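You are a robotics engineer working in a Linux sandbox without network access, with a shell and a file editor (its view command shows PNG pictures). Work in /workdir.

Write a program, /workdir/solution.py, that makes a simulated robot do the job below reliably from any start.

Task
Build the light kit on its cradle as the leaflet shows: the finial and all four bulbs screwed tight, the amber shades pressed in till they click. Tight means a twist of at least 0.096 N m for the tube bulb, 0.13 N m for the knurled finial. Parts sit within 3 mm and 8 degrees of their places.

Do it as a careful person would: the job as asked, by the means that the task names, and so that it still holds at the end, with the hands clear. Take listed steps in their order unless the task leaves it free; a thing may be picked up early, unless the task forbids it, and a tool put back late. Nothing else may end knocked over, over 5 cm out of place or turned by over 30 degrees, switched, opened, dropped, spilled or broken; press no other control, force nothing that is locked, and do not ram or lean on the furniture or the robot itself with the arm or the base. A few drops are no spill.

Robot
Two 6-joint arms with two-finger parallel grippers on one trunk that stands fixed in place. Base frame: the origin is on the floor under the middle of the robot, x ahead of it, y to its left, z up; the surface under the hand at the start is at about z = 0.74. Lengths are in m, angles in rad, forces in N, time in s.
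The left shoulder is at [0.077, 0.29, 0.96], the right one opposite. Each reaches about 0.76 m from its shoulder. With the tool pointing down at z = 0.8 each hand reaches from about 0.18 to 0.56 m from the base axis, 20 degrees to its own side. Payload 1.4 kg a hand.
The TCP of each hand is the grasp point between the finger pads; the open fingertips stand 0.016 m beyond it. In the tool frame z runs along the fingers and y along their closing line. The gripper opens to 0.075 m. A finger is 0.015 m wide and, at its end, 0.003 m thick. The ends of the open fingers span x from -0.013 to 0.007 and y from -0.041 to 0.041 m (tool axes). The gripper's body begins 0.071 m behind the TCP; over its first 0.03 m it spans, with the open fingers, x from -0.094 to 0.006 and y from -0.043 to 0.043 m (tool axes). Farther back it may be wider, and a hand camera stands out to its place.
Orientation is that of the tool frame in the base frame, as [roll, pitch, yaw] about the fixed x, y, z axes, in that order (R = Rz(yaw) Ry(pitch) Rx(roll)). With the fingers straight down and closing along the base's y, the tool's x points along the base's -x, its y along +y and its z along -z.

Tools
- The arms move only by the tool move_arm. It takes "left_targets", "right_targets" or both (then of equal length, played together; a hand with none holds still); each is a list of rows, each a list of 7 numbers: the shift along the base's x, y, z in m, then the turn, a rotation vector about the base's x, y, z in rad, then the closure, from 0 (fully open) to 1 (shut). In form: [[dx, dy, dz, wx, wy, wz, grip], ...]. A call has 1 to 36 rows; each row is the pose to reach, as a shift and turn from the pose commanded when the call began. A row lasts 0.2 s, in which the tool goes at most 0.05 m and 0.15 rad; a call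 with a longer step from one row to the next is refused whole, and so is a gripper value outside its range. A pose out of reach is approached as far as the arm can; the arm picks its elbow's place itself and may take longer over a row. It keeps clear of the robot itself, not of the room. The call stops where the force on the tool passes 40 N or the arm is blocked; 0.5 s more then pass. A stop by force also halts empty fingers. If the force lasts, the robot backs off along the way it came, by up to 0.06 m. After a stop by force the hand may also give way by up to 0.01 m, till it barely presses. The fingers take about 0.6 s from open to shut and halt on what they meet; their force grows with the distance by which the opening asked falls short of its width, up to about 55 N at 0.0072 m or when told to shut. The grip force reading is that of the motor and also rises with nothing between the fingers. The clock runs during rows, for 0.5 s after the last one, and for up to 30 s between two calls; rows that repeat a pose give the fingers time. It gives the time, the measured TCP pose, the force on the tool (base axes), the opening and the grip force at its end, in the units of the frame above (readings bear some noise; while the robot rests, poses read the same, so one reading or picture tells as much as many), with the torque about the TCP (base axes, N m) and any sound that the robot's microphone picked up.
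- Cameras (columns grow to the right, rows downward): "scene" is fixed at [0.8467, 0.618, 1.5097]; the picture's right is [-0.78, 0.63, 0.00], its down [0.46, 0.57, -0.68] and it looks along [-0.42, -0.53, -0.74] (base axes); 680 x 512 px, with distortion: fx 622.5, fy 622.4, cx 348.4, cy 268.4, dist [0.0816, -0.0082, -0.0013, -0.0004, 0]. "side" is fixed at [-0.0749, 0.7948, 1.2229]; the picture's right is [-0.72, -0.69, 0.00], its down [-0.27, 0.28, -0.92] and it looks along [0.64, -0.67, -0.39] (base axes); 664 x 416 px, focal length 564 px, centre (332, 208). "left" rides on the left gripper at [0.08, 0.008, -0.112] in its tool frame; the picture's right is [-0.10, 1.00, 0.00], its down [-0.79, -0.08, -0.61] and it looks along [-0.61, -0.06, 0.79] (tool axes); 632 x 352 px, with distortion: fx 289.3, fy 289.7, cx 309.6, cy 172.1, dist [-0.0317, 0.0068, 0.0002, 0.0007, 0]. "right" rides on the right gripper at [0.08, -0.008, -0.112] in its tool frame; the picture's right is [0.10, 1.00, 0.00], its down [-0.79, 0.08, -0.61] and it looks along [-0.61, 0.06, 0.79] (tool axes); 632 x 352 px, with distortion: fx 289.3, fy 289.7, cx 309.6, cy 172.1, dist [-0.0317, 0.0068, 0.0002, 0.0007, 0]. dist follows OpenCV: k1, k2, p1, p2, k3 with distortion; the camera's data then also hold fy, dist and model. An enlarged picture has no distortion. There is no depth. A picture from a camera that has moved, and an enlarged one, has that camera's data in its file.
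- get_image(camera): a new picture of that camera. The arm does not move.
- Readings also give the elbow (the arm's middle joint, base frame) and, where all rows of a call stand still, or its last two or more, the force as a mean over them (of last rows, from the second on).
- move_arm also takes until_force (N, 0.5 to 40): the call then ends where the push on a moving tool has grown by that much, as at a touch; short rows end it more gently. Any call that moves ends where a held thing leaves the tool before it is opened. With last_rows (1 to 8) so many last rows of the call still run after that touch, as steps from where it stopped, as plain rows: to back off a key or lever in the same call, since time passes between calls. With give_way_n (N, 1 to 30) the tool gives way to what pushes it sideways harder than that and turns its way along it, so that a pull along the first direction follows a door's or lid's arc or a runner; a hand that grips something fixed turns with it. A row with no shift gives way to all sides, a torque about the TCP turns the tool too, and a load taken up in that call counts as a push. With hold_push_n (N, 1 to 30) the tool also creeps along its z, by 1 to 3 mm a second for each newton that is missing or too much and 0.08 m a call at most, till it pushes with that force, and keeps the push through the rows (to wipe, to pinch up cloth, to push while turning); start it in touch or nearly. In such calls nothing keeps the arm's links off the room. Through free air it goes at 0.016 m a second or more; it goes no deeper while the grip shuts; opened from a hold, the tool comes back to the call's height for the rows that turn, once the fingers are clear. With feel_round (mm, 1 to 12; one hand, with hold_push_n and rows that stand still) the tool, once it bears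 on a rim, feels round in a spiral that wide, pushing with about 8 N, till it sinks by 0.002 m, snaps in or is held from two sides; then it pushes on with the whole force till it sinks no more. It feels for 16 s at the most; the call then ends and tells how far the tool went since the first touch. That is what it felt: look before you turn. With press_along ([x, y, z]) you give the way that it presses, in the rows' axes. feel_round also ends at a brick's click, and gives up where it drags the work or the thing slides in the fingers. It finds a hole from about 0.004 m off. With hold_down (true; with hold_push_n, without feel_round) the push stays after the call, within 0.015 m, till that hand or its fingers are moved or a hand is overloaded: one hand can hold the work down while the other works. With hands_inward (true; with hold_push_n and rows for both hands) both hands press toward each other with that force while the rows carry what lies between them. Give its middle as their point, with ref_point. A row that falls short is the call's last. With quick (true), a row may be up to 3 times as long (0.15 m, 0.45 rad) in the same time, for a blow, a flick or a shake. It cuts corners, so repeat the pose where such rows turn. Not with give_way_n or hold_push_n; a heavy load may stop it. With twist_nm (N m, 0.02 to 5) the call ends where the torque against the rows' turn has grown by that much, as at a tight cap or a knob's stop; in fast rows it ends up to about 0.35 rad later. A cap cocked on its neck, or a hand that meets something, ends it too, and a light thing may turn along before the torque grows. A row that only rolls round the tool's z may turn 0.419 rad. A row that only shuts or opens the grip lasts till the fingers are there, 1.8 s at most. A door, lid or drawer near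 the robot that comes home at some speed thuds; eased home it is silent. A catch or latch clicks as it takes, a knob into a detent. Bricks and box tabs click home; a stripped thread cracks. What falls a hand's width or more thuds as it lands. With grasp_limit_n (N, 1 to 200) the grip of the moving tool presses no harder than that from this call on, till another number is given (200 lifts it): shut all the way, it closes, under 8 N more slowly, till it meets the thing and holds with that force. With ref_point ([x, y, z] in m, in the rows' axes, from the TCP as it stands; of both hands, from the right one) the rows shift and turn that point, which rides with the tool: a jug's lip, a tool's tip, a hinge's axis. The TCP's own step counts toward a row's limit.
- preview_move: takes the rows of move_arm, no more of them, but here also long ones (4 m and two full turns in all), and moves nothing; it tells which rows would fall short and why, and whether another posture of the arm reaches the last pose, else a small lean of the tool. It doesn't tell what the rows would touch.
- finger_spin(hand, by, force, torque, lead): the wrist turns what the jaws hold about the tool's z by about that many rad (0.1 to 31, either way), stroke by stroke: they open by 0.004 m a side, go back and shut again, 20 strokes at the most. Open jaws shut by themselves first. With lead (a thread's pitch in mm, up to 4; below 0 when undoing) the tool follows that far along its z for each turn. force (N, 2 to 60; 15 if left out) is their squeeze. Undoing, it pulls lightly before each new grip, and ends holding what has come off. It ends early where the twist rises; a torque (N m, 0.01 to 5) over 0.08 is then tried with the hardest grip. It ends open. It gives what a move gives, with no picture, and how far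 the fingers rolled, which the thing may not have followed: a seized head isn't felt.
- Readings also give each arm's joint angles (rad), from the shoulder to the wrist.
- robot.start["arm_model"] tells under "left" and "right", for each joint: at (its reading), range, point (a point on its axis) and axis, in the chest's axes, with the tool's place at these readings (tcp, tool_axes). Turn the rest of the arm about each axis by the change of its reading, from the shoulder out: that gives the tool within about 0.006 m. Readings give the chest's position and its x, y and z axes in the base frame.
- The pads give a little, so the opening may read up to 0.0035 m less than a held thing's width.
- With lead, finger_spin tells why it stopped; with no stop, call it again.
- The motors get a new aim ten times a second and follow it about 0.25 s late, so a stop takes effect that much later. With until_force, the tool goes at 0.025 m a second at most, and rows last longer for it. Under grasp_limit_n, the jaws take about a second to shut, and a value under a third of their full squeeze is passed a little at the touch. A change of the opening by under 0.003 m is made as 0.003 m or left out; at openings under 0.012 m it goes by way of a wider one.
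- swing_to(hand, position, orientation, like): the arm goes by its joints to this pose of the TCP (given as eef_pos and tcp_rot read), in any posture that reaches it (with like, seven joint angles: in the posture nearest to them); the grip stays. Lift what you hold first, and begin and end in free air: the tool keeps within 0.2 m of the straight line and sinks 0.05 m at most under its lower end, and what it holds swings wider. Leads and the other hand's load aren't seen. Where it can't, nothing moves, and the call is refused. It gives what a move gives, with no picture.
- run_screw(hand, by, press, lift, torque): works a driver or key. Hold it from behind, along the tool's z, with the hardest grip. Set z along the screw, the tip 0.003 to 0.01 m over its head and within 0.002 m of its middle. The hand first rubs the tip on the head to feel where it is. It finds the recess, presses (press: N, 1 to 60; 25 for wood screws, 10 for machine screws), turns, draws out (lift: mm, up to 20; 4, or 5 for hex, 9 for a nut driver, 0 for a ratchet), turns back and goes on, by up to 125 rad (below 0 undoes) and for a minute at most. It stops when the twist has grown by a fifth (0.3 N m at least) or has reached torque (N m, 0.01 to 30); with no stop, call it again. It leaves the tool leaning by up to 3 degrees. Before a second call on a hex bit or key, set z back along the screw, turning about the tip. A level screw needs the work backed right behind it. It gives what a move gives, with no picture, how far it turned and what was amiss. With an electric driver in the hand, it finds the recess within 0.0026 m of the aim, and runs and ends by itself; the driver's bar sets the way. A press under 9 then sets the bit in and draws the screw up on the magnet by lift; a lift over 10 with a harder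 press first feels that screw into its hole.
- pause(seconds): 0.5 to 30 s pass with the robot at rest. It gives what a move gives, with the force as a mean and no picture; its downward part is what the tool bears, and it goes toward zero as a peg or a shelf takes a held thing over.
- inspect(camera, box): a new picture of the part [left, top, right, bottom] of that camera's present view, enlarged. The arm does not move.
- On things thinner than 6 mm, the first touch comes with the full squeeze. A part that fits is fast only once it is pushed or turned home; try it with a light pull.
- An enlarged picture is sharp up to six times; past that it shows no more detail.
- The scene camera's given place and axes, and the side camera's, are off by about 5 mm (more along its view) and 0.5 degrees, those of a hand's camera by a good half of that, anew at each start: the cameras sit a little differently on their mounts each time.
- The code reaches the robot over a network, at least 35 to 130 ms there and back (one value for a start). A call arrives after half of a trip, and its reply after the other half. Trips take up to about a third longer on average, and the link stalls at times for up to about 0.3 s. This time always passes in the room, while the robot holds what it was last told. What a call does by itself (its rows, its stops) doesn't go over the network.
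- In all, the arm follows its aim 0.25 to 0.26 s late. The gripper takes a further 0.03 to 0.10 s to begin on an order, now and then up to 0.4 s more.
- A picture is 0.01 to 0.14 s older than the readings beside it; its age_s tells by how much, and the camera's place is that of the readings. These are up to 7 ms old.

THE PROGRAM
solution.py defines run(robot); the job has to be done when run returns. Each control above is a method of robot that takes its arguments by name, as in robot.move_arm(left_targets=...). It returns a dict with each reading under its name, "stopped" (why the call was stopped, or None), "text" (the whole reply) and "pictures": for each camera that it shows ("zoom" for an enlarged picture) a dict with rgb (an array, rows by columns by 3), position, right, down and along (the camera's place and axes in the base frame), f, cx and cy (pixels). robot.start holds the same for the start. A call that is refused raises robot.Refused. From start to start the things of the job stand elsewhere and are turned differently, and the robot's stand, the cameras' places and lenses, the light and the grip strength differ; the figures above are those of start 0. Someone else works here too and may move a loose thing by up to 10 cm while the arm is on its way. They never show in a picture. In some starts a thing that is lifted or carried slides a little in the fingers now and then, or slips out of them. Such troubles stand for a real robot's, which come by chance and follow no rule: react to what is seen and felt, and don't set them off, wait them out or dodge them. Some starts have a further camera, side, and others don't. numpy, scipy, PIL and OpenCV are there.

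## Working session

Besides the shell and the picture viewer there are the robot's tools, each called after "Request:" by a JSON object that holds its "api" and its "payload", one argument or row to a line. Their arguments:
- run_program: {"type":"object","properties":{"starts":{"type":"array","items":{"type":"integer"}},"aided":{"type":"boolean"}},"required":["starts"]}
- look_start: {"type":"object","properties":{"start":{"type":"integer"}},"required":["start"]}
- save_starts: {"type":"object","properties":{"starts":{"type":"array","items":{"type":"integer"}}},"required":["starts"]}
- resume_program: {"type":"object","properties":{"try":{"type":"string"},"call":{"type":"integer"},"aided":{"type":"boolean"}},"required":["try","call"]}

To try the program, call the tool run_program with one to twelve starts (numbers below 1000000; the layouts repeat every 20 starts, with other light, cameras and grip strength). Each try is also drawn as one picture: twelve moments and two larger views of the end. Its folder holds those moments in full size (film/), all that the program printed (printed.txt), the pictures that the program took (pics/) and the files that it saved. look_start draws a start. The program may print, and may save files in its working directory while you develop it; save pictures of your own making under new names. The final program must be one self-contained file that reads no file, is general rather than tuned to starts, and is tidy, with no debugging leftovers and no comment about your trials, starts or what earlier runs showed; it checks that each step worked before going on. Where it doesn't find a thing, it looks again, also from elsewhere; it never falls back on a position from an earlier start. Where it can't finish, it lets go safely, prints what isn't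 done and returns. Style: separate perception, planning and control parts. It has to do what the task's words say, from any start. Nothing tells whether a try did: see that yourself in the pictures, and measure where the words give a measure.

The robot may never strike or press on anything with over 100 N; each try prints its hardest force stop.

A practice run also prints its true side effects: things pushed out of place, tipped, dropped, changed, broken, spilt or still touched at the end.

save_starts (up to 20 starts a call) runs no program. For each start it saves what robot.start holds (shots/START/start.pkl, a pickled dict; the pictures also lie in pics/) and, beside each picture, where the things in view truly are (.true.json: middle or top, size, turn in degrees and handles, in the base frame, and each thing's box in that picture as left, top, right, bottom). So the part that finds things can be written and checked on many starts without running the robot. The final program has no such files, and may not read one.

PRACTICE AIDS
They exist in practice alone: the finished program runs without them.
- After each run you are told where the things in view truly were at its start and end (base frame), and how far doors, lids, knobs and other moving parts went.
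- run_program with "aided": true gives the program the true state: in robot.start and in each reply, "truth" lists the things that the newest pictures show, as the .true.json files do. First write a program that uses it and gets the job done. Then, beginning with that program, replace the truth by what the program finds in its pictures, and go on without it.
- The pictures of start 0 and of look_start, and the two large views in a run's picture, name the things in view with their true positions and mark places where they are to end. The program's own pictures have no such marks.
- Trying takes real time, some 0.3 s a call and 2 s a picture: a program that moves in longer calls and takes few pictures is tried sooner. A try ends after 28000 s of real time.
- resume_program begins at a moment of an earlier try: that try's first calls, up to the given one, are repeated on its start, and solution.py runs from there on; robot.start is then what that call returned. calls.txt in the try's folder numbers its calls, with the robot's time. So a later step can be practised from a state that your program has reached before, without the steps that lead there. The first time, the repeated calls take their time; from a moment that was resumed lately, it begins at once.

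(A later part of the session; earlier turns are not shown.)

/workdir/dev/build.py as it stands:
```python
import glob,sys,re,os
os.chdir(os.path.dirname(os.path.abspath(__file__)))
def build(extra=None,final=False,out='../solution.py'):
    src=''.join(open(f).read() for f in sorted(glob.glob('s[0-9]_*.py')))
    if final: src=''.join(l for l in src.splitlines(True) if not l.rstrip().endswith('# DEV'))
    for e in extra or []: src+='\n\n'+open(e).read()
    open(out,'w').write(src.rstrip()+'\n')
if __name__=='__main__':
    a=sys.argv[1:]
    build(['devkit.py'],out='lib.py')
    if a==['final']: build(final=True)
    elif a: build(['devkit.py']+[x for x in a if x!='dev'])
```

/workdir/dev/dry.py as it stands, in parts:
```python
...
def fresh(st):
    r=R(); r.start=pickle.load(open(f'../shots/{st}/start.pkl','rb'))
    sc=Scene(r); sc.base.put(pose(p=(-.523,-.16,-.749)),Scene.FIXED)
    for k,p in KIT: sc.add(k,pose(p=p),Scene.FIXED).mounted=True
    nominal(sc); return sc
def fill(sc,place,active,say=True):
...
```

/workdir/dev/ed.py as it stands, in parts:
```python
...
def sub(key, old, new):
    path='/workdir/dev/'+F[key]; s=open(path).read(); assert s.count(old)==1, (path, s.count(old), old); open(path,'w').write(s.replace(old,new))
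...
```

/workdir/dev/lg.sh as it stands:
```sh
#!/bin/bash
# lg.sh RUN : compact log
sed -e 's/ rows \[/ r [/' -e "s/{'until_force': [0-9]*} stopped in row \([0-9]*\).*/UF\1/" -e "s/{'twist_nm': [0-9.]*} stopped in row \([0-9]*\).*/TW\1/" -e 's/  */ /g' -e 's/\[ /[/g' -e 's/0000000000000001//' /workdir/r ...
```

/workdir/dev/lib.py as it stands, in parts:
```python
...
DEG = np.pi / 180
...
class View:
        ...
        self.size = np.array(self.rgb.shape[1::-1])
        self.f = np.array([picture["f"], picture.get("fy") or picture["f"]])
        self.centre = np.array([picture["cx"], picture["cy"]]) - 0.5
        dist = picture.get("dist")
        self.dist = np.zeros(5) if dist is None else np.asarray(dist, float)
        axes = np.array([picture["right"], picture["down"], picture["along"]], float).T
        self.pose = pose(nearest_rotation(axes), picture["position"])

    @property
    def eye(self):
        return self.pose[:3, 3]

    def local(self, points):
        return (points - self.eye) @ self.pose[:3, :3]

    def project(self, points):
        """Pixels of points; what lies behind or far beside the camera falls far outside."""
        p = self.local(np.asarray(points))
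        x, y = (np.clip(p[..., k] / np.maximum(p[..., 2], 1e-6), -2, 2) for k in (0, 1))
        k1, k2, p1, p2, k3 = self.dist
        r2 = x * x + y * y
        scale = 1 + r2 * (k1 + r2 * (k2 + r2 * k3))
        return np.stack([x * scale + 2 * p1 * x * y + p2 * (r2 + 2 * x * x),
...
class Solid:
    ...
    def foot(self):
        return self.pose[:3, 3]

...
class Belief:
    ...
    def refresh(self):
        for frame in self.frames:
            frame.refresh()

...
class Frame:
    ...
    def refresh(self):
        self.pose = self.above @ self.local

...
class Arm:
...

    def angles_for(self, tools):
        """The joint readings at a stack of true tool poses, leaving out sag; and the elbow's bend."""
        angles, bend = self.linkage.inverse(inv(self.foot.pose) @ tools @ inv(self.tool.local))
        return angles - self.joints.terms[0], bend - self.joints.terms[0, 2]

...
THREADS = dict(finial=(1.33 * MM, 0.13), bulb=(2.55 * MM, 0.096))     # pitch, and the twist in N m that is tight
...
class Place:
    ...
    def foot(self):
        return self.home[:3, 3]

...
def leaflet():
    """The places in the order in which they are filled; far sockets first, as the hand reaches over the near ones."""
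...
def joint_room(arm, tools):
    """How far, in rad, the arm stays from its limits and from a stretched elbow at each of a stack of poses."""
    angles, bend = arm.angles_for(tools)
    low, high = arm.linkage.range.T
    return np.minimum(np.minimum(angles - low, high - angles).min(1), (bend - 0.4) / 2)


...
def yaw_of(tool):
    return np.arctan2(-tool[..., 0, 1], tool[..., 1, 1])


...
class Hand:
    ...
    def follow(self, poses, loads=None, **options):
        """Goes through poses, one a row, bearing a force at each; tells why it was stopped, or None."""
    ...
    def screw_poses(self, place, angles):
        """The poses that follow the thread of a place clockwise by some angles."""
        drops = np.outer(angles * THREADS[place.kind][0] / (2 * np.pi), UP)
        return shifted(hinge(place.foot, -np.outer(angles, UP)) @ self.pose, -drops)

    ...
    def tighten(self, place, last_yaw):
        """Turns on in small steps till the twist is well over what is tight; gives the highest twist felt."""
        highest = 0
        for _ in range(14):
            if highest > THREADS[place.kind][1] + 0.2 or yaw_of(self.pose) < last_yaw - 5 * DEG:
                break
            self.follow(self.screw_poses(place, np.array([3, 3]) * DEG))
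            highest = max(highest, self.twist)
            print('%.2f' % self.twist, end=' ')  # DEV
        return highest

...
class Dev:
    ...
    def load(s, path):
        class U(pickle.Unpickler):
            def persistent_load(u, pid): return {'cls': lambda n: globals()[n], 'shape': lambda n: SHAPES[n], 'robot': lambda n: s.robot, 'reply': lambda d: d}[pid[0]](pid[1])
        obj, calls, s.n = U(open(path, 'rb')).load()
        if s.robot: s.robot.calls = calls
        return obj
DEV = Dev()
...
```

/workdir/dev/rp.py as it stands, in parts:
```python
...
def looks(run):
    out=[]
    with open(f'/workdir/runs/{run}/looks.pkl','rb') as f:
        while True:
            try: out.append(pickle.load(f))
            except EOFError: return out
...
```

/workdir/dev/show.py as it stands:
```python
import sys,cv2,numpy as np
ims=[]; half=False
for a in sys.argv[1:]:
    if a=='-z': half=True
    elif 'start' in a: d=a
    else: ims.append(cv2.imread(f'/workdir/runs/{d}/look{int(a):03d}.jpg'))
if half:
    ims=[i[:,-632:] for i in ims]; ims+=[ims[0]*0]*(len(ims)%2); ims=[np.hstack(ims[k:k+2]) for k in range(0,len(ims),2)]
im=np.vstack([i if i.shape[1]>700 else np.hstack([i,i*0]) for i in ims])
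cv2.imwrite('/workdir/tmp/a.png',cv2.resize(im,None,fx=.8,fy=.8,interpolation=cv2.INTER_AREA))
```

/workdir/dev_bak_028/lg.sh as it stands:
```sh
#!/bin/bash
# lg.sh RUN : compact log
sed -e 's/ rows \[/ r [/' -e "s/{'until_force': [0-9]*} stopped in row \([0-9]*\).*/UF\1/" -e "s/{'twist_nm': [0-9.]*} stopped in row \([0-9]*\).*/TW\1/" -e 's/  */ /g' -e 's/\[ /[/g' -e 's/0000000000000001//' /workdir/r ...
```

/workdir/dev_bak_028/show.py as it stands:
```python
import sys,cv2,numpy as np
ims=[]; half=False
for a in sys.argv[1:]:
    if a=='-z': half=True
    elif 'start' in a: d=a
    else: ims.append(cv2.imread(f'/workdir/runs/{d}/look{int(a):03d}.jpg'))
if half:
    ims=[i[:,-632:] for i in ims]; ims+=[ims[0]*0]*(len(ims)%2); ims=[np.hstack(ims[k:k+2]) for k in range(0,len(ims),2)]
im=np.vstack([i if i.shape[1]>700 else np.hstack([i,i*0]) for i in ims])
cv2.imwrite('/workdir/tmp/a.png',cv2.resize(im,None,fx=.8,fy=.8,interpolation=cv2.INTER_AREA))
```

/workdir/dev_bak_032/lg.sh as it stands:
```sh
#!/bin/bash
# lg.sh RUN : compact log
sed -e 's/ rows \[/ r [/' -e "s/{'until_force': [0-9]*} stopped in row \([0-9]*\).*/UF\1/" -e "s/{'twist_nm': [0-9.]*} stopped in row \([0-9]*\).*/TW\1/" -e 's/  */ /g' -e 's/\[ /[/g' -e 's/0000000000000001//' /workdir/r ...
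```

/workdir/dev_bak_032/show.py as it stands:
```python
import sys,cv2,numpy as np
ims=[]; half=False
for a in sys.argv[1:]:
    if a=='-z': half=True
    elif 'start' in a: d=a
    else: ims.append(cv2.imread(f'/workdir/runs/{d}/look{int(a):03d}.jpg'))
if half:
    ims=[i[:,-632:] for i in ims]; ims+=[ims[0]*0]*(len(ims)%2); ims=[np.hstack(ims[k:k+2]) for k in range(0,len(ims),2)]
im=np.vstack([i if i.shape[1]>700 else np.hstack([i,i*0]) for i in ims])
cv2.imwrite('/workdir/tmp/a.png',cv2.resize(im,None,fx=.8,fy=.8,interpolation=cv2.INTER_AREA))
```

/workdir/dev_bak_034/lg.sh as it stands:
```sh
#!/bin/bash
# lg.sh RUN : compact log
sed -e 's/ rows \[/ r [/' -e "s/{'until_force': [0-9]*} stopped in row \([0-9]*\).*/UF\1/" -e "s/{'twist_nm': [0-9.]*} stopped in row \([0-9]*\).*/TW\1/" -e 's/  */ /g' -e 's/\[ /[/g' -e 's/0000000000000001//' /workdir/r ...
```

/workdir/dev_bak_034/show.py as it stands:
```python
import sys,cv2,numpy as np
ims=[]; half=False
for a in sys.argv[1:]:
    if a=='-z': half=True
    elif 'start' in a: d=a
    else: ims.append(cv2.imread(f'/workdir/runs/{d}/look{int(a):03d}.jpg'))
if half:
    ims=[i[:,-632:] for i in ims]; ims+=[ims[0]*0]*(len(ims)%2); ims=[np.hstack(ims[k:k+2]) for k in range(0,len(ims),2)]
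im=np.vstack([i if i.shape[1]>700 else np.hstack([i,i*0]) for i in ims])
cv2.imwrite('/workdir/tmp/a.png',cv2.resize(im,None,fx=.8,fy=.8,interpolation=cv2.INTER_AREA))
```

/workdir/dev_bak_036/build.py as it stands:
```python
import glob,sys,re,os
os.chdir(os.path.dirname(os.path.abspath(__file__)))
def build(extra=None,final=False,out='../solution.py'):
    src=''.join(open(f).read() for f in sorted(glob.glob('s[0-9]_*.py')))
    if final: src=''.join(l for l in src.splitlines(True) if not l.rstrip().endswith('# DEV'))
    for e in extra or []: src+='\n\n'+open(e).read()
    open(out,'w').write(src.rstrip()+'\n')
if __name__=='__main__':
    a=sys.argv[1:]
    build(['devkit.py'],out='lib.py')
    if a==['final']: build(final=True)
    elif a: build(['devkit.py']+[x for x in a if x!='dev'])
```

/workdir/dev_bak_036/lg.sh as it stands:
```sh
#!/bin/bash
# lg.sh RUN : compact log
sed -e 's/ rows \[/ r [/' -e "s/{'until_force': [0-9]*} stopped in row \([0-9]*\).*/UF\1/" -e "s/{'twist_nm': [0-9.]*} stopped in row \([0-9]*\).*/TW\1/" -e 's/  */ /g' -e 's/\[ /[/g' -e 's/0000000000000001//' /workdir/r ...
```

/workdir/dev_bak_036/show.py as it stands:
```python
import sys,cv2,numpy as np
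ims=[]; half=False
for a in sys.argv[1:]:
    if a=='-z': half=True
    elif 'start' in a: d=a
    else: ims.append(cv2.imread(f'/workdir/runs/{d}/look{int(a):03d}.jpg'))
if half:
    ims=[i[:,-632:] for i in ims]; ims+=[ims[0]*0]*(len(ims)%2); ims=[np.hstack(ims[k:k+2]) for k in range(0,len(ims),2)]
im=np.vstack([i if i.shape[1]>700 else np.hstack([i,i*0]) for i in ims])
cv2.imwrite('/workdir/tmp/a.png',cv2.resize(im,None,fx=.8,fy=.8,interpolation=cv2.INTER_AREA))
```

```bash
cd /workdir/dev; sed -n 120,131p /workdir/runs/036_start102/calls.txt | cut -c1-420; grep -n "^\[124 " /workdir/runs/036_start102/log.txt | cut -c1-700; python3 show.py 036_start102 45 46; cat devkit.py | head -120
```

```text
120 139.8 s move_arm
121 140.5 s move_arm
122 140.6 s get_image
123 140.9 s inspect
124 143.8 s move_arm
125 144.8 s move_arm
126 145.8 s move_arm
127 146.7 s move_arm
128 147.4 s move_arm
129 148.2 s move_arm
130 148.2 s get_image
131 148.6 s inspect
100:[124 144s] l 5 rows [  3.1   -9.14 115.13] F [ 0.1 -0.6  0.5] T [-0.03 -0.35 -0.01] w 20.8 g 54  stops so far: 1, the hardest at 40 N stopped in row 5 (left hand): the force on the tool passed its limit at 40 N (the readings are from after the stop); the commanded pose is now the mea
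import pickle, os, sys, time, json
np.set_printoptions(precision=2, suppress=True, linewidth=170)
class Proxy:
    def __init__(s, robot): s._r = robot; s.start = robot.start; s.Refused = robot.Refused; s.calls = 0; s.truth = dict(robot.start).get('truth'); s.time = robot.start['time']
    def __getattr__(s, name):
        f = getattr(s._r, name)
        def call(**kw):
            r = f(**kw); s.calls += 1
            if r.get('truth') is not None: s.truth = r['truth']
            s.time = r.get('time', s.time)
            return r
        return call
class Dev:
    robot = None; n = 0; verbose = 1; images = True; log = []
    def wrap(s, robot): s.robot = Proxy(robot); return s.robot
    def say(s, *a, **k): print('[%d %.0fs]' % (s.robot.calls, s.robot.time), *a, flush=True, **k)
    stop_after = None; resume = None
    skip = False
    def missing(s, job):
        s.say('missing', job.scene.missing())
        if s.skip:
            for kind in job.scene.missing():
                print('Setback SKIP', kind); s.robot.get_image(camera='scene')
                PARTS[kind] -= 1; job.todo.remove([p for p in job.todo if p.kind == kind][-1])
            if s.skip == job.todo[0].name: pass
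    def lifted(s, job): pass
    def setback(s, job): s.robot.get_image(camera='scene'); s.save(job, 'setback')
    def enough(s, job): return s.stop_after and s.stop_after not in [p.name for p in job.todo]
    def plan(s, part, goal, p): s.say('PLAN', s.describe(part, goal, p))
    def describe(s, part, goal, p):
        ends = [p.hold.tool(T, spin) for T, spin in ((part.pose, p.take_spin), (goal.home, p.put_spin))]
        return '%s %s %s%s c%.2f h%.0f l%.0f b%.0f %s %s' % (goal.name + (str((goal.foot * 1000).round()) + str(goal.home[:3, 2].round(1)) if goal.name == 'board' else ''), p.arm.name, (part.foot[:2] * 1000).round(), '' if part.axis[2] > .99 else part.axis.round(2), p.cost, p.hold.height * 1000, p.hold.lean / DEG, p.hold.setback * 1000,
            ' '.join('%.0f/%.0f' % (yaw_of(T) / DEG, np.arctan2(-T[2, 0], -T[2, 2]) / DEG) for T in ends), (np.array(p.sweep) / DEG).round())
    def run(s, robot):
        robot = s.wrap(robot); out = sys.stdout; sys.stdout = open('log.txt', 'w', buffering=1)
        try:
            if s.resume:
                start = os.getcwd().split('_start')[-1]
                job = s.load(s.resume.replace('#', start))
            else: job = Job(robot)
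            job.work()
        except Exception:
            import traceback; print('Setback CRASH', traceback.format_exc())
        finally:
            sys.stdout = out; L = open('log.txt').read().split('\n')
            print('%d calls %.0f s;' % (robot.calls, robot.time), sum(l.startswith('Done') for l in L), 'done;', *[l[8:70] + ';' for l in L if 'Setback' in l and 'injected' not in l][:8], L[-2][:100])
    def looked(s, scene, arm, sights, confirmed, part=None):
        s.n += 1
        allm = np.concatenate([[0.], *confirmed.values()])
        low = ['%s%.2f' % (getattr(b, 'kind', 'tool'), np.mean(m)) for b, m in confirmed.items() if len(m) >= 15 and np.mean(m) < 0.25 and getattr(b, 'kind', '') in PARTS and not b.mounted]
        if s.verbose and (low or s.verbose > 1): s.say('look', s.n, arm.name, '%d pts %.2f' % (len(allm), allm.mean()), *low)
        with open('looks.pkl', 'ab') as f:
            pickle.dump(dict(n=s.n, arm=arm.name, calls=[g.view.call for g in sights], cam=arm.camera.pose, board=scene.board.pose, things=[(t.kind, t.pose, t.parent is not None, t.support) for t in scene.things], hands=[(a.tool.pose, a.opening) for a in scene.arms.values()], part=scene.things.index(part) if part in scene.things else None), f)
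        if not s.images: return
        ims = []
        for g in sights:
            v = g.view; v.pose = g.camera.pose; o = g.predict(v); im = v.rgb.astype(np.uint8).copy()
            for p in o.pixels: cv2.circle(im, tuple(np.round(p * 16).astype(int).tolist()), 14, (255, 0, 0), -1, cv2.LINE_AA, 4)
            ims.append(cv2.resize(im, (632, 352)))
        cv2.imwrite('look%03d.jpg' % s.n, np.hstack(ims)[:, :, ::-1], [cv2.IMWRITE_JPEG_QUALITY, 88])
    def moved(s, hand, rows, options):
        r = hand.reply; h = hand.name
        if s.verbose > 1 or r['stopped'] or 'reach' in r['text'] or 'heard' in r:
            extra = [l for l in r['text'].split('\n') if not l.startswith(('left_', 'right_', 'time', 'chest', 'left joints', 'right joints'))]
            s.say(h[0], len(rows), 'rows', hand.pose[:3, 3] * 1000, 'F', np.array(r[h + '_contact_force']), 'T', np.array(r[h + '_ft_torque']), 'w %.1f g %.0f' % (r[h + '_grip_width'] * 1000, r[h + '_gripper_force']), options or '', *[e[:150] for e in extra])
    def snapped(s, shift, doubt):
        m = shift @ np.linalg.solve(doubt + 4 * np.eye(2), shift)
        if m > 6: s.say('SURPRISE %.0f' % m, shift, np.sqrt(doubt.diagonal()))
    def sought(s, part, scores, slight, motions):
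        if scores.max() > scores[slight].max() + 0.03: s.say('JUMP', part.kind, '%.2f>%.2f' % (scores.max(), scores[slight].max()), gap(part.pose, motions[scores.argmax()] @ part.pose) * 1000)
    def tell(s, tag, part):
        s.say(tag, '#%d' % s.n, part.kind, (part.foot * 1000).round(1), 'tilt', (part.axis[:2] / DEG).round(1) if part.upright else part.axis, 'sup %.2f' % part.support)
    def save(s, obj, tag=''):
        class P(pickle.Pickler):
            def persistent_id(p, o):
                if isinstance(o, type) and globals().get(o.__name__) is o: return ('cls', o.__name__)
                if isinstance(o, Shape): return ('shape', [k for k, v in SHAPES.items() if v is o][0])
                if o is s.robot: return ('robot', '')
                if isinstance(o, dict) and 'pictures' in o and 'text' in o: return ('reply', {k: v for k, v in o.items() if k != 'pictures'})
        with open('ck%04d.pkl' % s.robot.calls, 'wb') as f: P(f).dump((obj, s.robot.calls, s.n))
        s.say('checkpoint', tag)
    def load(s, path):
        class U(pickle.Unpickler):
            def persistent_load(u, pid): return {'cls': lambda n: globals()[n], 'shape': lambda n: SHAPES[n], 'robot': lambda n: s.robot, 'reply': lambda d: d}[pid[0]](pid[1])
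        obj, calls, s.n = U(open(path, 'rb')).load()
        if s.robot: s.robot.calls = calls
        return obj
DEV = Dev()
def nominal(scene):
    c = np.array([.523, .16]); parts = {}
    def add(k, x, y, z=0.):
        t = scene.add(k, pose(p=(x - c[0], y - c[1], z)), spread((1, 1, .1), .1)); parts.setdefault(k, []).append(t)
    add('cap', .383, .16); add('neck', .383, .228); add('pin', .383, .228); add('finial', .383, .092)
    for x in (.503, .593):
        for y in (-.11, -.02): add('cup', x, y)
    for y in (.296, .354, .412, .47): add('sleeve', .413, y); add('peg', .413, y)
    for y in (.035, -.028, -.091, -.154): add('bulb', .413, y, .003); add('holder', .413, y)
    for x in (.498, .593):
        for y in (.335, .43): add('shade', x, y)
    return parts
```

View /workdir/tmp/a.png

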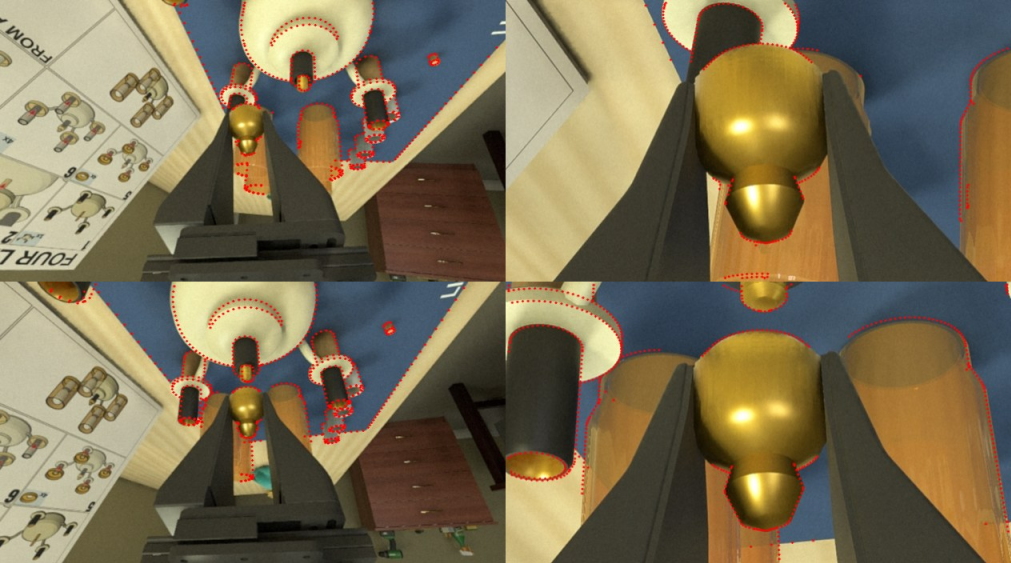

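```bash
cd /workdir/dev; python3 build.py >/dev/null; cat > t84.py <<'E'
from rp import *
DEV.robot=None
for n in range(92,104):
    job=DEV.load(sorted(glob.glob(f'/workdir/runs/036_start{n}/ck*.pkl'))[3])
    a=job.scene.arms['left']
    sd=np.sqrt(a.foot.belief.cov.diagonal()[a.joints.slot[:6]])
    print(n,(a.joints.terms[0]*1000).round(),(sd*1000).round(),'err',(a.joints.errors*1000).round())
print(a.linkage.range.T)
E
python3 t84.py; cat dry.py; cat cfg_lim.py
```

```text
92 [ 11.  16.  -1.  75. -31. -19.] [15.  4.  4.  2.  1. 19.] err [ 11.  25.   3.  79. -30. -18.]
93 [-9. -8.  1. 31. -4. 13.] [18.  4.  4.  2.  1. 20.] err [-11.   7.  -2.  39.  -5.  13.]
94 [-12.   0.   2.  -3.  12.  -5.] [17.  4.  4.  2.  1. 20.] err [-14.  11.   5.  -3.   9.  -3.]
95 [  3.  -3.   8.  -9. -30. -24.] [16.  4.  4.  1.  1. 20.] err [  1.   9.   6.  -1. -31. -23.]
96 [  6.   0.   2. -87. -35.   5.] [17.  4.  4.  2.  1. 20.] err [  6.   9.   5. -87. -39.   7.]
97 [ -1.   1.   9.  64. -52.  32.] [17.  8.  8. 13. 13. 24.] err [  3.   8.  30.  96. -77.  -1.]
98 [ -5. -10.   0. -47. -47.  10.] [18.  4.  4.  2.  1. 20.] err [ -5.   1.  -1. -42. -48.  11.]
99 [-12.  11.   7.  35. -28.  -7.] [15.  4.  4.  2.  1. 20.] err [-10.  24.   7.  44. -26.  -7.]
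100 [ 18.   3.  -2.  -3. -44. -11.] [16.  4.  4.  1.  1. 20.] err [ 18.   9.   1.   6. -46. -11.]
101 [  2.  -2.   6.  31.  26. -14.] [17.  3.  4.  1.  1. 20.] err [ -1.  11.   5.  38.  27. -12.]
102 [  5.  -1. -11. 112.  20.   6.] [15.  4.  4.  2.  1. 20.] err [  4.  10. -10. 116.  20.   7.]
103 [  1.   7.  -3. -43.  -6.   5.] [18.  3.  4.  1.  1. 20.] err [ -1.  16.  -2. -42. -10.  10.]
[[-2.58 -1.54  0.03 -1.54  0.03 -2.06]
 [ 3.02  2.06  3.05  1.54  3.11  2.06]]
from lib import *
import time
class R: pass
def fresh(st):
    r=R(); r.start=pickle.load(open(f'../shots/{st}/start.pkl','rb'))
    sc=Scene(r); sc.base.put(pose(p=(-.523,-.16,-.749)),Scene.FIXED)
    for k,p in KIT: sc.add(k,pose(p=p),Scene.FIXED).mounted=True
    nominal(sc); return sc
def fill(sc,place,active,say=True):
    hops=[]
    for _ in range(6):
        t=time.time(); f=plan_supply(sc,place,active,3*MM) or plan_supply(sc,place,active,MM) or plan_clearing(sc,place.kind)
        if not f: return hops+['NONE %.0fs'%(time.time()-t)],active
        part,goal,p=f; active=p.arm; hops.append(DEV.describe(*f)+' %.1fs'%(time.time()-t))
        part.put(goal.home,Scene.FIXED)
        if part.shape.flat and .5<tilt_of(goal.home)<2: part.put(pose(p=goal.foot*(1,1,0)),Scene.FIXED)
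        if goal is place:
            part.mounted=True; place.part=part
            if place.kind in THREADS or place.kind=='shade': hops.append('work '+DEV.describe(part,place,plan_work(sc,place,active,3*MM)).split(' c')[-1])
            break
    return hops,active
if __name__=='__main__':
  for st in map(int,sys.argv[1:]):
    sc=fresh(st); active=sc.arms['left']
    for place in leaflet():
        hops,active=fill(sc,place,active); print(' | '.join(hops))
def work(self):
    self.find_kit(); self.use(self.hand.arm); hand=self.hand; arm=hand.arm
    np.set_printoptions(precision=3,suppress=True)
    h=Hold('finial',9*MM,20*DEG); at=pose(p=UP*.1)
    hand.set_opening(.036)
    for y0,step in ((-100,-3),(70,3)):
        hand.travel(h.tool(at,y0*DEG)); self.scene.look(arm,self.scene.things[0]); hand.settle(h.tool(at,y0*DEG),1*MM,2*MM)
        hand.shortfall=np.zeros(6)
        for k in range(14):
            T=arm.joints.reading; axis=carry(inv(self.scene.base.pose),at[:3,3])-carry(inv(self.scene.base.pose),hand.pose[:3,3])
            r=self.robot.move_arm(left_targets=[[0,0,0,0,0,step*DEG,hand.closure]]*2); self.scene.read(r)
            hand.shortfall+=np.r_[0,0,0,0,0,step*DEG]-gap(T,arm.joints.reading)
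            print(y0+step*(k+1),arm.joints.angles,(hand.shortfall*1000).round(),r['stopped'],r['left_ft_torque'],[l[:140] for l in r['text'].split('\n') if not l.startswith(('left_','right_','time','chest'))])
        r=self.robot.move_arm(left_targets=[[0,0,0,0,0,-step*DEG*k,hand.closure] for k in range(1,15)]); self.scene.read(r)
        print('back',arm.joints.angles)
Job.work=work
```

```bash
cd /workdir/dev; cat ed.py; cat > e1.py <<'E'
from ed import *
sub('b','''    def angles_for(self, tools):''','''    @property
    def limits(self):
        """The lowest and the highest readings of the joints; their ends hold for the true angles as well."""
        (low, high), offsets = self.linkage.range.T, self.joints.terms[0]
        return low - np.minimum(offsets, 0), high - np.maximum(offsets, 0)

    def angles_for(self, tools):''')
sub('p','''    angles, bend = arm.angles_for(tools)
    low, high = arm.linkage.range.T
''','''    (angles, bend), (low, high) = arm.angles_for(tools), arm.limits
''')
sub('p','''    low, high = arm.linkage.range.T
    tools = np.array(tools)
''','''    tools, (low, high) = np.array(tools), arm.limits
''')
sub('c','''            if highest > THREADS[place.kind][1] + 0.2 or yaw_of(self.pose) < last_yaw - 5 * DEG:
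                break
            self.follow(self.screw_poses(place, np.array([3, 3]) * DEG))
''','''            poses = self.screw_poses(place, np.array([3, 3]) * DEG)
            if highest > THREADS[place.kind][1] + 0.2 or yaw_of(self.pose) < last_yaw - 5 * DEG or \\
                    joint_room(self.arm, poses).min() < 0.055:
                break
            self.follow(poses)
''')
E
PYTHONPATH=. python3 e1.py; python3 build.py >/dev/null; cat > t85.py <<'E'
from dry import *
sc=fresh(0); off=np.array(eval(sys.argv[1]))
for a in sc.arms.values(): a.joints.terms[0]=off
sc.belief.refresh(); active=sc.arms['left']
for place in leaflet():
    hops,active=fill(sc,place,active); print(' | '.join(hops))
E
(python3 t85.py "[0,0,0,.15,0,0]" > ../tmp/d1.txt &  python3 t85.py "[0,0,0,-.12,0,0]" > ../tmp/d2.txt & python3 t85.py "[0,0,0,0,0,0]" > ../tmp/d0.txt; wait); cat ../tmp/d1.txt; echo; cat ../tmp/d0.txt | cut -c1-150; grep -c NONE ../tmp/d2.txt
```

```text
F=dict(a='s1_base.py',m='s2_models.py',v='s3_vision.py',b='s4_belief.py',p='s5_plan.py',c='s6_control.py',j='s7_job.py',k='devkit.py')
def sub(key, old, new):
    path='/workdir/dev/'+F[key]; s=open(path).read(); assert s.count(old)==1, (path, s.count(old), old); open(path,'w').write(s.replace(old,new))
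def cut(key, start, end, new):
    """replace from start up to (not including) end"""
    path='/workdir/dev/'+F[key]; s=open(path).read(); assert s.count(start)==1, (path, s.count(start), start)
    i=s.index(start); j=s.index(end,i+1) if end else len(s); open(path,'w').write(s[:i]+new+s[j:])
cap left [-140.    0.] c0.65 h5 l15 b14 -25/15 -15/15 [-100.   65.] 0.2s
neck left [-140.   68.] c0.18 h13 l20 b8 -10/20 -15/20 [-100.   65.] 0.7s
finial left [-140.  -68.] c0.81 h9 l25 b11 -35/25 -15/25 [-100.   65.] 0.8s | work 0.62 h9 l20 b11 -15/20 -15/20 [-115.   80.]
far right cup left [ -20. -180.] c1.66 h8 l40 b13 -10/40 -20/40 [-65. -15.] 1.1s
far left cup left [ -20. -270.] c2.10 h8 l40 b13 -85/40 20/40 [15. 55.] 0.8s
near right cup right [  70. -270.] c0.71 h8 l30 b13 20/30 45/30 [ 0. 90.] 1.0s
board[ -23. -156.    0.][0. 0. 1.] right [  70. -180.] c1.32 h8 l40 b13 35/40 90/40 [ 80. 105.] 2.4s | near left cup left [ -23. -156.] c0.67 h8 l20 b12 -30/20 -10/20 [-115.   95.] 0.6s
far right sleeve left [-110.  310.] c0.73 h24 l40 b11 25/40 -20/40 [-65.  20.] 1.2s
far left sleeve left [-110.  252.] c0.41 h24 l30 b11 20/30 -5/30 [-55.  40.] 0.7s
near right sleeve left [-110.  136.] c0.16 h24 l15 b10 25/15 -30/15 [-140.   80.] 1.4s
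near left sleeve left [-110.  194.] c0.22 h24 l20 b10 -10/20 -10/20 [-115.  100.] 0.6s
far right bulb left [-110. -314.] c1.90 h46 l45 b4 -25/45 -20/45 [-70.  25.] 2.0s | work 1.74 h46 l45 b4 -20/45 -20/45 [-75.  30.]
far left bulb left [-110. -251.] c1.43 h46 l35 b0 -55/35 -5/35 [-55.  45.] 1.8s | work 1.31 h46 l35 b0 -5/35 -5/35 [-65.  50.]
near right bulb left [-110. -188.] c0.49 h46 l15 b0 -45/15 -30/15 [-140.   80.] 2.7s | work 0.49 h46 l15 b0 -30/15 -30/15 [-140.   80.]
near left bulb left [-110. -125.] c0.56 h46 l5 b0 -80/5 -10/5 [-125.  105.] 2.0s | work 0.39 h46 l5 b0 -10/5 -10/5 [-125.  105.]
far right shade left [-25. 270.] c1.15 h78 l50 b0 10/50 -20/50 [-55. -20.] 1.1s | work 0.93 h78 l45 b0 -20/45 -20/45 [-70. -20.]
far left shade left [ 70. 270.] c0.94 h78 l45 b0 10/45 -20/45 [-50. -20.] 1.0s | work 0.59 h78 l35 b0 -20/35 -20/35 [-65. -15.]
near right shade left [ 70. 175.] c0.41 h78 l30 b0 5/30 -30/30 [-95.  40.] 1.3s | work 0.10 h78 l15 b0 -30/15 -30/15 [-140.   80.]
near left shade left [-25. 175.] c0.10 h78 l15 b0 5/15 -10/15 [-75.  60.] 0.7s | work 0.01 h78 l5 b0 -10/5 -10/5 [-125.  105.]

cap left [-140.    0.] c0.65 h5 l15 b14 -25/15 -15/15 [-100.   65.] 0.3s
neck left [-140.   68.] c0.18 h13 l20 b8 -10/20 -15/20 [-100.   65.] 0.6s
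finial left [-140.  -68.] c0.81 h9 l25 b11 -35/25 -15/25 [-100.   65.] 0.7s | work 0.62 h9 l20 b11 -15/20 -15/20 [-115.   80.]
far right cup left [ -20. -180.] c1.66 h8 l40 b13 -10/40 -20/40 [-65. -15.] 0.9s
far left cup left [ -20. -270.] c2.10 h8 l40 b13 -85/40 20/40 [15. 55.] 0.8s
near right cup right [  70. -270.] c0.71 h8 l30 b13 20/30 45/30 [ 0. 90.] 0.9s
board[ -23. -156.    0.][0. 0. 1.] right [  70. -180.] c1.32 h8 l40 b13 35/40 90/40 [ 80. 105.] 2.8s | near left cup left [ -23. -156.] c0.67 h8 l20 b
far right sleeve left [-110.  310.] c0.73 h24 l40 b11 25/40 -20/40 [-65.  20.] 0.7s
far left sleeve left [-110.  252.] c0.41 h24 l30 b11 20/30 -5/30 [-55.  40.] 0.9s
near right sleeve left [-110.  136.] c0.16 h24 l15 b10 25/15 -30/15 [-140.   80.] 1.4s
near left sleeve left [-110.  194.] c0.22 h24 l20 b10 -10/20 -10/20 [-115.  100.] 0.8s
far right bulb left [-110. -314.] c1.90 h46 l45 b4 -25/45 -20/45 [-70.  25.] 2.2s | work 1.74 h46 l45 b4 -20/45 -20/45 [-75.  30.]
far left bulb left [-110. -251.] c1.43 h46 l35 b0 -55/35 -5/35 [-55.  45.] 2.0s | work 1.31 h46 l35 b0 -5/35 -5/35 [-65.  50.]
near right bulb left [-110. -188.] c0.49 h46 l15 b0 -45/15 -30/15 [-140.   80.] 3.0s | work 0.49 h46 l15 b0 -30/15 -30/15 [-140.   80.]
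near left bulb left [-110. -125.] c0.56 h46 l5 b0 -80/5 -10/5 [-125.  105.] 1.9s | work 0.39 h46 l5 b0 -10/5 -10/5 [-125.  105.]
far right shade left [-25. 270.] c1.15 h78 l50 b0 10/50 -20/50 [-55. -20.] 1.0s | work 0.93 h78 l45 b0 -20/45 -20/45 [-70. -20.]
far left shade left [ 70. 270.] c0.94 h78 l45 b0 10/45 -20/45 [-50. -20.] 0.8s | work 0.59 h78 l35 b0 -20/35 -20/35 [-65. -15.]
near right shade left [ 70. 175.] c0.41 h78 l30 b0 5/30 -30/30 [-95.  40.] 1.2s | work 0.10 h78 l15 b0 -30/15 -30/15 [-140.   80.]
near left shade left [-25. 175.] c0.10 h78 l15 b0 5/15 -10/15 [-75.  60.] 0.7s | work 0.01 h78 l5 b0 -10/5 -10/5 [-125.  105.]
0
```

```bash
cd /workdir/runs; grep -c SURPRISE 036_start*/log.txt 032_start*/log.txt | tr '\n' ' '; echo; grep SURPRISE 036_start*/log.txt 035_start*/log.txt | grep -v start97 | sed -e 's/  */ /g' | awk '{print}' | sort -t' ' -k4 -n -r | head -40; echo; grep -n -e SURPRISE -e "look " -e stroke -e Setback 036_start97/log.txt | sed -e 's/  */ /g' | cut -c1-150 | head -40
```

```text
036_start100/log.txt:0 036_start101/log.txt:0 036_start102/log.txt:2 036_start103/log.txt:2 036_start92/log.txt:0 036_start93/log.txt:0 036_start94/log.txt:0 036_start95/log.txt:0 036_start96/log.txt:0 036_start97/log.txt:3 036_start98/log.txt:0 036_start99/log.txt:0 032_start80/log.txt:1 032_start81/log.txt:0 032_start82/log.txt:5 032_start83/log.txt:0 032_start84/log.txt:0 032_start85/log.txt:0 032_start86/log.txt:0 032_start87/log.txt:0 032_start88/log.txt:0 032_start89/log.txt:0 032_start90/log.txt:0 032_start91/log.txt:0 
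036_start103/log.txt:[1204 1728s] SURPRISE 140 [-18 22] [1.32 1.16]
036_start103/log.txt:[1208 1732s] SURPRISE 43 [ 14 -16] [2.41 2.51]
036_start102/log.txt:[416 560s] SURPRISE 8 [6 2] [0.94 0.92]
036_start102/log.txt:[405 551s] SURPRISE 7 [6 2] [1.09 1.2 ]

108:[150 190s] stroke 209.0 twist 0.04 0.00 w 20.5 z 94.9 sup 0.90
109:[161 211s] stroke 209.0 twist 0.04 0.00 w 20.5 z 94.1 sup 0.84
110:[170 229s] stroke 209.0 twist 0.02 0.00 w 20.9 z 93.4 sup 0.91
111:[179 248s] stroke 209.0 twist 0.05 0.00 w 20.9 z 92.7 sup 0.85
112:[188 267s] stroke 209.0 twist 0.03 0.00 w 20.9 z 92.0 sup 0.89
113:[197 286s] stroke 209.0 twist 0.03 0.00 w 20.5 z 91.2 sup 0.83
114:[206 304s] stroke 209.0 twist 0.01 0.00 w 20.5 z 90.5 sup 0.83
115:[215 323s] stroke 209.0 twist 0.05 0.00 w 20.5 z 89.7 sup 0.81
116:[228 345s] stroke 209.0 twist 0.03 0.00 w 20.9 z 89.1 sup 0.84
118:0.06 0.06 0.15 0.09 0.07 0.06 -0.03 0.00 0.22 0.11 [247 374s] stroke 215.0 twist 0.11 0.22 w 20.2 [251 383s] SURPRISE 78 [-18 -8] [1.08 0.88]
121:Setback: the fingers missed the finial
124:[264 398s] SURPRISE 27 [24 20] [5.23 5.89]
125:[265 398s] look 61 left 1210 pts 0.17 shade0.07 bulb0.00 cup0.08 cup0.19
127:Setback: the finial isn't where it should be
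129:[270 404s] look 62 left 1024 pts 0.31 shade0.17 bulb0.00 bulb0.04 shade0.18 bulb0.13 bulb0.07
143:[276 404s] look 64 left 611 pts 0.33 bulb0.00 bulb0.06
151:[278 404s] look 65 left 520 pts 0.51 bulb0.00 bulb0.06
155:[281 422s] look 66 left 1144 pts 0.16 cup0.25 shade0.17 cup0.17
157:Setback: the finial isn't where it should be
166:Setback: the finial isn't where it should be
178:[311 457s] SURPRISE 451 [-6 48] [1.09 1.06]
179:[312 457s] look 75 left 993 pts 0.15 sleeve0.11 sleeve0.01 cup0.00 shade0.11 shade0.01 sleeve0.04 sleeve0.12 shade0.12
182:Setback: the left hand doesn't get to its place
201:[356 502s] look 84 left 996 pts 0.19 sleeve0.16 sleeve0.09 cup0.01 shade0.07 shade0.02 sleeve0.11 shade0.18 shade0.18
206:[372 516s] look 86 left 961 pts 0.37 cup0.22
210:Setback: the left hand doesn't get to its place
213:Setback: the left hand was out of reach
225:[413 559s] look 93 left 1049 pts 0.47 bulb0.14
227:[416 563s] look 94 left 928 pts 0.17 sleeve0.13 shade0.02 shade0.01 shade0.18 shade0.02
231:[427 572s] look 96 left 966 pts 0.39 shade0.20
235:Setback: the left hand doesn't get to its place
```

```bash
cd /workdir/dev; ./lg.sh 036_start103 170 | sed -n 460,560p | grep -v -e rival -e ' lean '; ./lg.sh 036_start97 200 | sed -n 116,128p
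```

```text
[1137 1611s] fitted #226 shade [63.5 212.1 29.1] tilt [-0.08 1. 0. ] sup 0.76
[1137 1611s] missing []
[1137 1611s] PLAN near right shade left [7. 125.] c0.42 h78 l30 b0 -10/30 -30/30 [-90. 35.]
[1140 1630s] seen #227 shade [7.5 124.8 -0.7] tilt [0.1 -0. ] sup 0.84
[1144 1635s] seen #228 shade [7.5 124.7 -0.7] tilt [0.1 -0. ] sup 0.67
[1144 1635s] line [-0.62 1.98 -1.14 0.25 2.21 6.19]
[1149 1641s] held #229 shade [-0.3 124. 25.5] tilt [1.3 0.1] sup 0.78
[1158 1654s] over #231 shade [-75.5 -74.5 148.1] tilt [0.4 -0.2] sup 0.83
[1160 1659s] down #231 shade [-73.9 -74.6 73.3] tilt [-0.2 0.2] sup 0.83
[1167 1666s] over #233 shade [-74.1 -74. 64.2] tilt [-0. 0.1] sup 0.70
[1168 1668s] l 3 r [-72.9 -74.81 126.81] F [-1. 0.2 0.5] T [0. 0. 0.02] w 57.4 g 40 UF3
[1169 1669s] l 1 r [-73.01 -75.03 126.83] F [-0.5 0.1 0.5] T [0. 0. 0.01] w 57.4 g 40 UF1
[1169 1669s] down #233 shade [-72.9 -75. 50.6] tilt [-0.3 0.2] sup 0.70
[1173 1671s] seen #234 shade [-74. -74.3 49.7] tilt [0.1 0.1] sup 0.69
[1173 1671s] PLAN near right shade left [-74. -74.] c0.12 h78 l15 b0 -30/15 -30/15 [-135. 85.]
[1176 1676s] seen #235 shade [-73.9 -74.5 49.6] tilt [0.1 -0. ] sup 0.90
[1180 1681s] seen #236 shade [-73.8 -74.5 49.3] tilt [0.1 -0.1] sup 0.76
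[1180 1681s] line [0.93 0.24 -0.22 3.81 -3.26 2.87]
[1182 1684s] press 24.0
[1183 1690s] l 24 r [-72.12 -75.06 124.4 ] F [-1.7 0.4 -0.1] T [-0.04 -0.02 -0.02] w 57.0 g 39 heard: snap
[1187 1692s] pressed #237 shade [-73.8 -74.5 48.3] tilt [0.1 -0.1] sup 0.80
Done: near right shade
[1187 1692s] PLAN board[43. -191. 29.][-1. -0. 0.] left [64. 213.][-0.08 1. 0. ] c4.17 h78 l-70 b0 -85/20 0/20 [-170. -165.]
[1190 1708s] seen #238 shade [63.2 211.9 28.8] tilt [-0.08 1. 0.01] sup 0.54
[1194 1713s] seen #239 shade [60.1 211. 28.5] tilt [-0.04 1. 0.01] sup 0.60
[1194 1713s] line [-2.33 -4.15 -8.25 -5.68 14.59 -47.82]
[1201 1719s] held #240 shade [55.2 208.7 55. ] tilt [-0.01 1. 0. ] sup 0.53
[1204 1728s] SURPRISE 140 [-18 22] [1.32 1.16]
[1208 1732s] SURPRISE 43 [14 -16] [2.41 2.51]
[1215 1738s] unsettled [0.51 -1.06 1.44 -2.71 -2.12 -3.6 ] [2.79 -0.6 3.69 -0.8 -12.16 -2.47]
[1215 1738s] over #242 shade [42.5 -189.7 32.8] tilt [-1. -0. 0.] sup 0.72
[1219 1741s] down #242 shade [44.4 -192.2 31.9] tilt [-1. 0. -0.01] sup 0.72
[1223 1743s] look 243 left 611 pts 0.26 shade0.04
[1224 1743s] audit shade [43. -191. 29.4] sup 0.04 score 0.03
[1224 1743s] unseen #243 shade [43. -191. 29.4] tilt [-1. -0. 0.] sup 0.04
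Setback: the shade isn't where it should be
[1230 1749s] fitted #245 shade [46.1 -207.9 29.3] tilt [-1. -0.01 0. ] sup 0.57
[1230 1749s] missing []
[1230 1749s] PLAN near left shade left [46. -208.][-1. -0.01 0. ] c2.66 h78 l-50 b0 1/40 100/-50 [95. 115.]
[1233 1760s] seen #246 shade [46. -207.7 28.9] tilt [-1. -0.01 0.01] sup 0.65
[1236 1764s] seen #247 shade [46.8 -207.5 29.4] tilt [-1. -0.01 0. ] sup 0.74
[1236 1764s] line [-1.18 1.08 -1.44 0.14 -3.19 -0.19]
[1241 1769s] held #248 shade [40.3 -202.1 49.8] tilt [-1. -0.01 0.03] sup 0.77
[1242 1773s] l 24 r [-33.59 -209.01 198.05] F [0.6 -0.7 -0.5] T [0.01 -0.04 0. ] w 0.0 g 0 stopped in row 6 (left hand): the held thing left the tool; the commanded pose 
Setback: the shade left the fingers
[1248 1778s] fitted #250 shade [5.4 -205.1 29.3] tilt [-1. -0.01 0. ] sup 0.57
[1248 1778s] missing []
[1248 1778s] PLAN near left shade left [5. -205.][-1. -0.01 0. ] c2.68 h78 l-50 b0 0/40 100/-50 [95. 115.]
[1251 1789s] seen #251 shade [5.5 -205.2 28.9] tilt [-1. -0.01 0.01] sup 0.60
[1254 1793s] seen #252 shade [6.1 -204.9 29.5] tilt [-1. -0.01 0. ] sup 0.71
[1254 1793s] line [0.87 -0.54 1.26 -0.91 -8.91 0.17]
[1259 1798s] held #253 shade [0.5 -199.4 53.1] tilt [-1. -0.02 0.02] sup 0.76
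[1269 1815s] over #255 shade [-72.9 74. 153.3] tilt [-0.3 0.2] sup 0.75
[1271 1819s] down #255 shade [-74.7 73.8 70.8] tilt [-0.4 0.1] sup 0.75
[1278 1825s] over #257 shade [-73.9 74.8 64.2] tilt [-0.1 -0.1] sup 0.66
[1280 1827s] down #257 shade [-73.2 74.3 47.5] tilt [-0.2 0. ] sup 0.66
[1284 1829s] seen #258 shade [-74.3 74.4 48.3] tilt [0.3 -0.1] sup 0.66
[1284 1829s] PLAN near left shade left [-74. 74.] c0.01 h78 l5 b0 -10/5 -10/5 [-125. 105.]
[1288 1838s] seen #259 shade [-74.3 74.5 48.5] tilt [0.3 -0.2] sup 0.83
[1291 1842s] seen #260 shade [-74.4 74.5 48.4] tilt [0.3 -0.2] sup 0.61
[1291 1842s] line [-0.73 -0.45 -3.85 3.66 9.42 3.05]
[1294 1847s] press 24.0
[1295 1853s] l 24 r [-74.75 73.75 123.72] F [0.2 -0.3 0.2] T [-0.05 -0.02 -0.02] w 58.1 g 39 heard: snap
[1299 1855s] pressed #261 shade [-74.4 74.5 47.7] tilt [0.3 -0.2] sup 0.80
Done: near left shade
The light kit is built.
0.06 0.06 0.15 0.09 0.07 0.06 -0.03 0.00 0.22 0.11 [247 374s] stroke 215.0 twist 0.11 0.22 w 20.2 [251 383s] SURPRISE 78 [-18 -8] [1.08 0.88]
z 88.2 sup 0.91
[258 390s] unsettled [1.1 -1.46 2.7 -0.35 -5.39 0.2 ] [1.72 1.05 5.94 -2.38 -15.66 -1.7 ]
Setback: the fingers missed the finial
[262 393s] PLAN finial left [0. -0.] c0.62 h9 l20 b11 -20/20 -20/20 [-115. 80.]
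[264 398s] SURPRISE 27 [24 20] [5.23 5.89]
[265 398s] look 61 left 1210 pts 0.17 shade0.07 bulb0.00 cup0.08 cup0.19
[265 398s] unseen #61 finial [0.2 -0.1 88.2] tilt [0. -0.2] sup 0.15
Setback: the finial isn't where it should be
[270 404s] look 62 left 1024 pts 0.31 shade0.17 bulb0.00 bulb0.04 shade0.18 bulb0.13 bulb0.07
[271 404s] audit bulb [-109.63 -251.27 3.29] sup 0.00 score 0.17
[272 404s] audit bulb [-109.76 -188.21 3.32] sup 0.04 score 0.16
[273 404s] audit bulb [-109.8 -125.17 3.36] sup 0.13 score 0.14
```

```bash
cd /workdir/dev; cat > t86.py <<'E'
from rp import *
for run in ['036_start%d'%n for n in range(92,104)]+sorted(os.path.basename(p) for p in glob.glob('../runs/035_start*')):
    vals=[]
    for L in looks(run):
        s=[t[3] for t in L['things'] if not t[2] and t[3]==t[3]]
        if len(s)>=3: vals.append((np.median(s),np.mean(s),len(s),L['n']))
    vals.sort()
    print(run,len(vals),'med %.2f'%np.median([v[0] for v in vals]),['%.2f/%.2f(%d)#%d'%v for v in vals[:5]])
E
python3 t86.py
```

```text
036_start92 202 med 0.70 ['0.12/0.16(13)#44', '0.27/0.25(4)#183', '0.31/0.40(16)#216', '0.32/0.41(16)#217', '0.32/0.31(4)#184']
036_start93 208 med 0.76 ['0.38/0.44(4)#193', '0.39/0.36(3)#192', '0.40/0.35(3)#191', '0.45/0.57(19)#226', '0.47/0.52(15)#225']
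036_start94 219 med 0.76 ['0.14/0.12(3)#196', '0.24/0.38(5)#198', '0.27/0.29(4)#197', '0.38/0.40(5)#200', '0.38/0.34(5)#201']
036_start95 230 med 0.78 ['0.34/0.40(4)#215', '0.38/0.43(4)#217', '0.44/0.41(4)#216', '0.51/0.53(4)#225', '0.52/0.57(9)#180']
036_start96 226 med 0.78 ['0.11/0.18(14)#47', '0.19/0.18(4)#205', '0.25/0.37(5)#204', '0.32/0.35(5)#209', '0.34/0.47(4)#206']
036_start97 91 med 0.69 ['0.03/0.05(11)#94', '0.08/0.15(13)#61', '0.10/0.10(14)#75', '0.10/0.11(16)#84', '0.16/0.36(12)#93']
036_start98 234 med 0.78 ['0.23/0.28(4)#215', '0.24/0.25(3)#214', '0.26/0.26(3)#213', '0.31/0.38(4)#217', '0.33/0.37(4)#220']
036_start99 120 med 0.79 ['0.59/0.60(4)#114', '0.66/0.68(4)#15', '0.67/0.71(7)#61', '0.67/0.72(5)#23', '0.70/0.75(7)#73']
036_start100 221 med 0.71 ['0.23/0.24(4)#206', '0.23/0.38(4)#208', '0.27/0.21(4)#207', '0.29/0.25(4)#205', '0.31/0.41(19)#243']
036_start101 324 med 0.78 ['0.40/0.58(5)#146', '0.47/0.56(3)#125', '0.60/0.67(18)#139', '0.61/0.61(17)#206', '0.62/0.68(8)#157']
036_start102 210 med 0.72 ['0.24/0.37(7)#92', '0.27/0.30(4)#191', '0.28/0.28(4)#190', '0.33/0.37(13)#50', '0.34/0.39(7)#91']
036_start103 238 med 0.74 ['0.16/0.32(6)#201', '0.29/0.38(7)#222', '0.31/0.32(7)#223', '0.35/0.36(7)#241', '0.38/0.36(3)#204']
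035_start40 55 med 0.83 ['0.68/0.69(7)#56', '0.69/0.69(9)#48', '0.73/0.81(3)#13', '0.74/0.74(13)#59', '0.75/0.76(8)#57']
035_start41 56 med 0.83 ['0.66/0.66(4)#15', '0.74/0.78(19)#47', '0.74/0.73(5)#22', '0.75/0.77(16)#49', '0.76/0.74(7)#56']
035_start42 60 med 0.83 ['0.64/0.72(15)#30', '0.66/0.66(8)#66', '0.69/0.62(11)#43', '0.72/0.70(13)#54', '0.73/0.72(4)#15']
035_start43 52 med 0.83 ['0.68/0.72(5)#32', '0.69/0.66(5)#54', '0.69/0.68(4)#17', '0.74/0.73(12)#29', '0.75/0.78(12)#45']
035_start60 109 med 0.84 ['0.70/0.70(15)#81', '0.70/0.56(3)#38', '0.70/0.70(4)#15', '0.70/0.69(3)#84', '0.71/0.72(21)#69']
035_start61 54 med 0.82 ['0.64/0.66(3)#45', '0.66/0.67(4)#15', '0.69/0.72(3)#56', '0.73/0.77(14)#47', '0.74/0.76(12)#60']
035_start62 60 med 0.81 ['0.67/0.67(7)#37', '0.68/0.63(11)#68', '0.69/0.68(4)#15', '0.71/0.76(9)#54', '0.72/0.79(5)#49']
035_start63 133 med 0.79 ['0.59/0.64(7)#126', '0.64/0.68(9)#31', '0.65/0.72(5)#22', '0.67/0.68(15)#45', '0.67/0.67(10)#128']
035_start64 61 med 0.80 ['0.64/0.64(4)#15', '0.70/0.73(5)#23', '0.71/0.64(8)#61', '0.71/0.68(7)#56', '0.72/0.66(9)#60']
035_start65 83 med 0.82 ['0.66/0.68(3)#38', '0.66/0.72(8)#62', '0.68/0.63(11)#54', '0.68/0.73(8)#60', '0.69/0.72(11)#40']
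035_start66 92 med 0.85 ['0.71/0.75(13)#36', '0.72/0.70(14)#59', '0.73/0.74(5)#23', '0.73/0.73(13)#35', '0.74/0.71(4)#15']
035_start67 52 med 0.80 ['0.63/0.72(12)#36', '0.64/0.64(4)#15', '0.69/0.70(12)#52', '0.71/0.79(11)#58', '0.71/0.73(12)#57']
```

```bash
cd /workdir/dev; grep -n -B6 -A4 "#44 " ../runs/036_start92/log.txt | sed -e 's/  */ /g' | cut -c1-170;  grep -n -B6 -A4 "#47 " ../runs/036_start96/log.txt | sed -e 's/  */ /g' | cut -c1-170; python3 show.py 036_start92 43 44 45 036_start96 46 47 48
```

```text
(no output)
```

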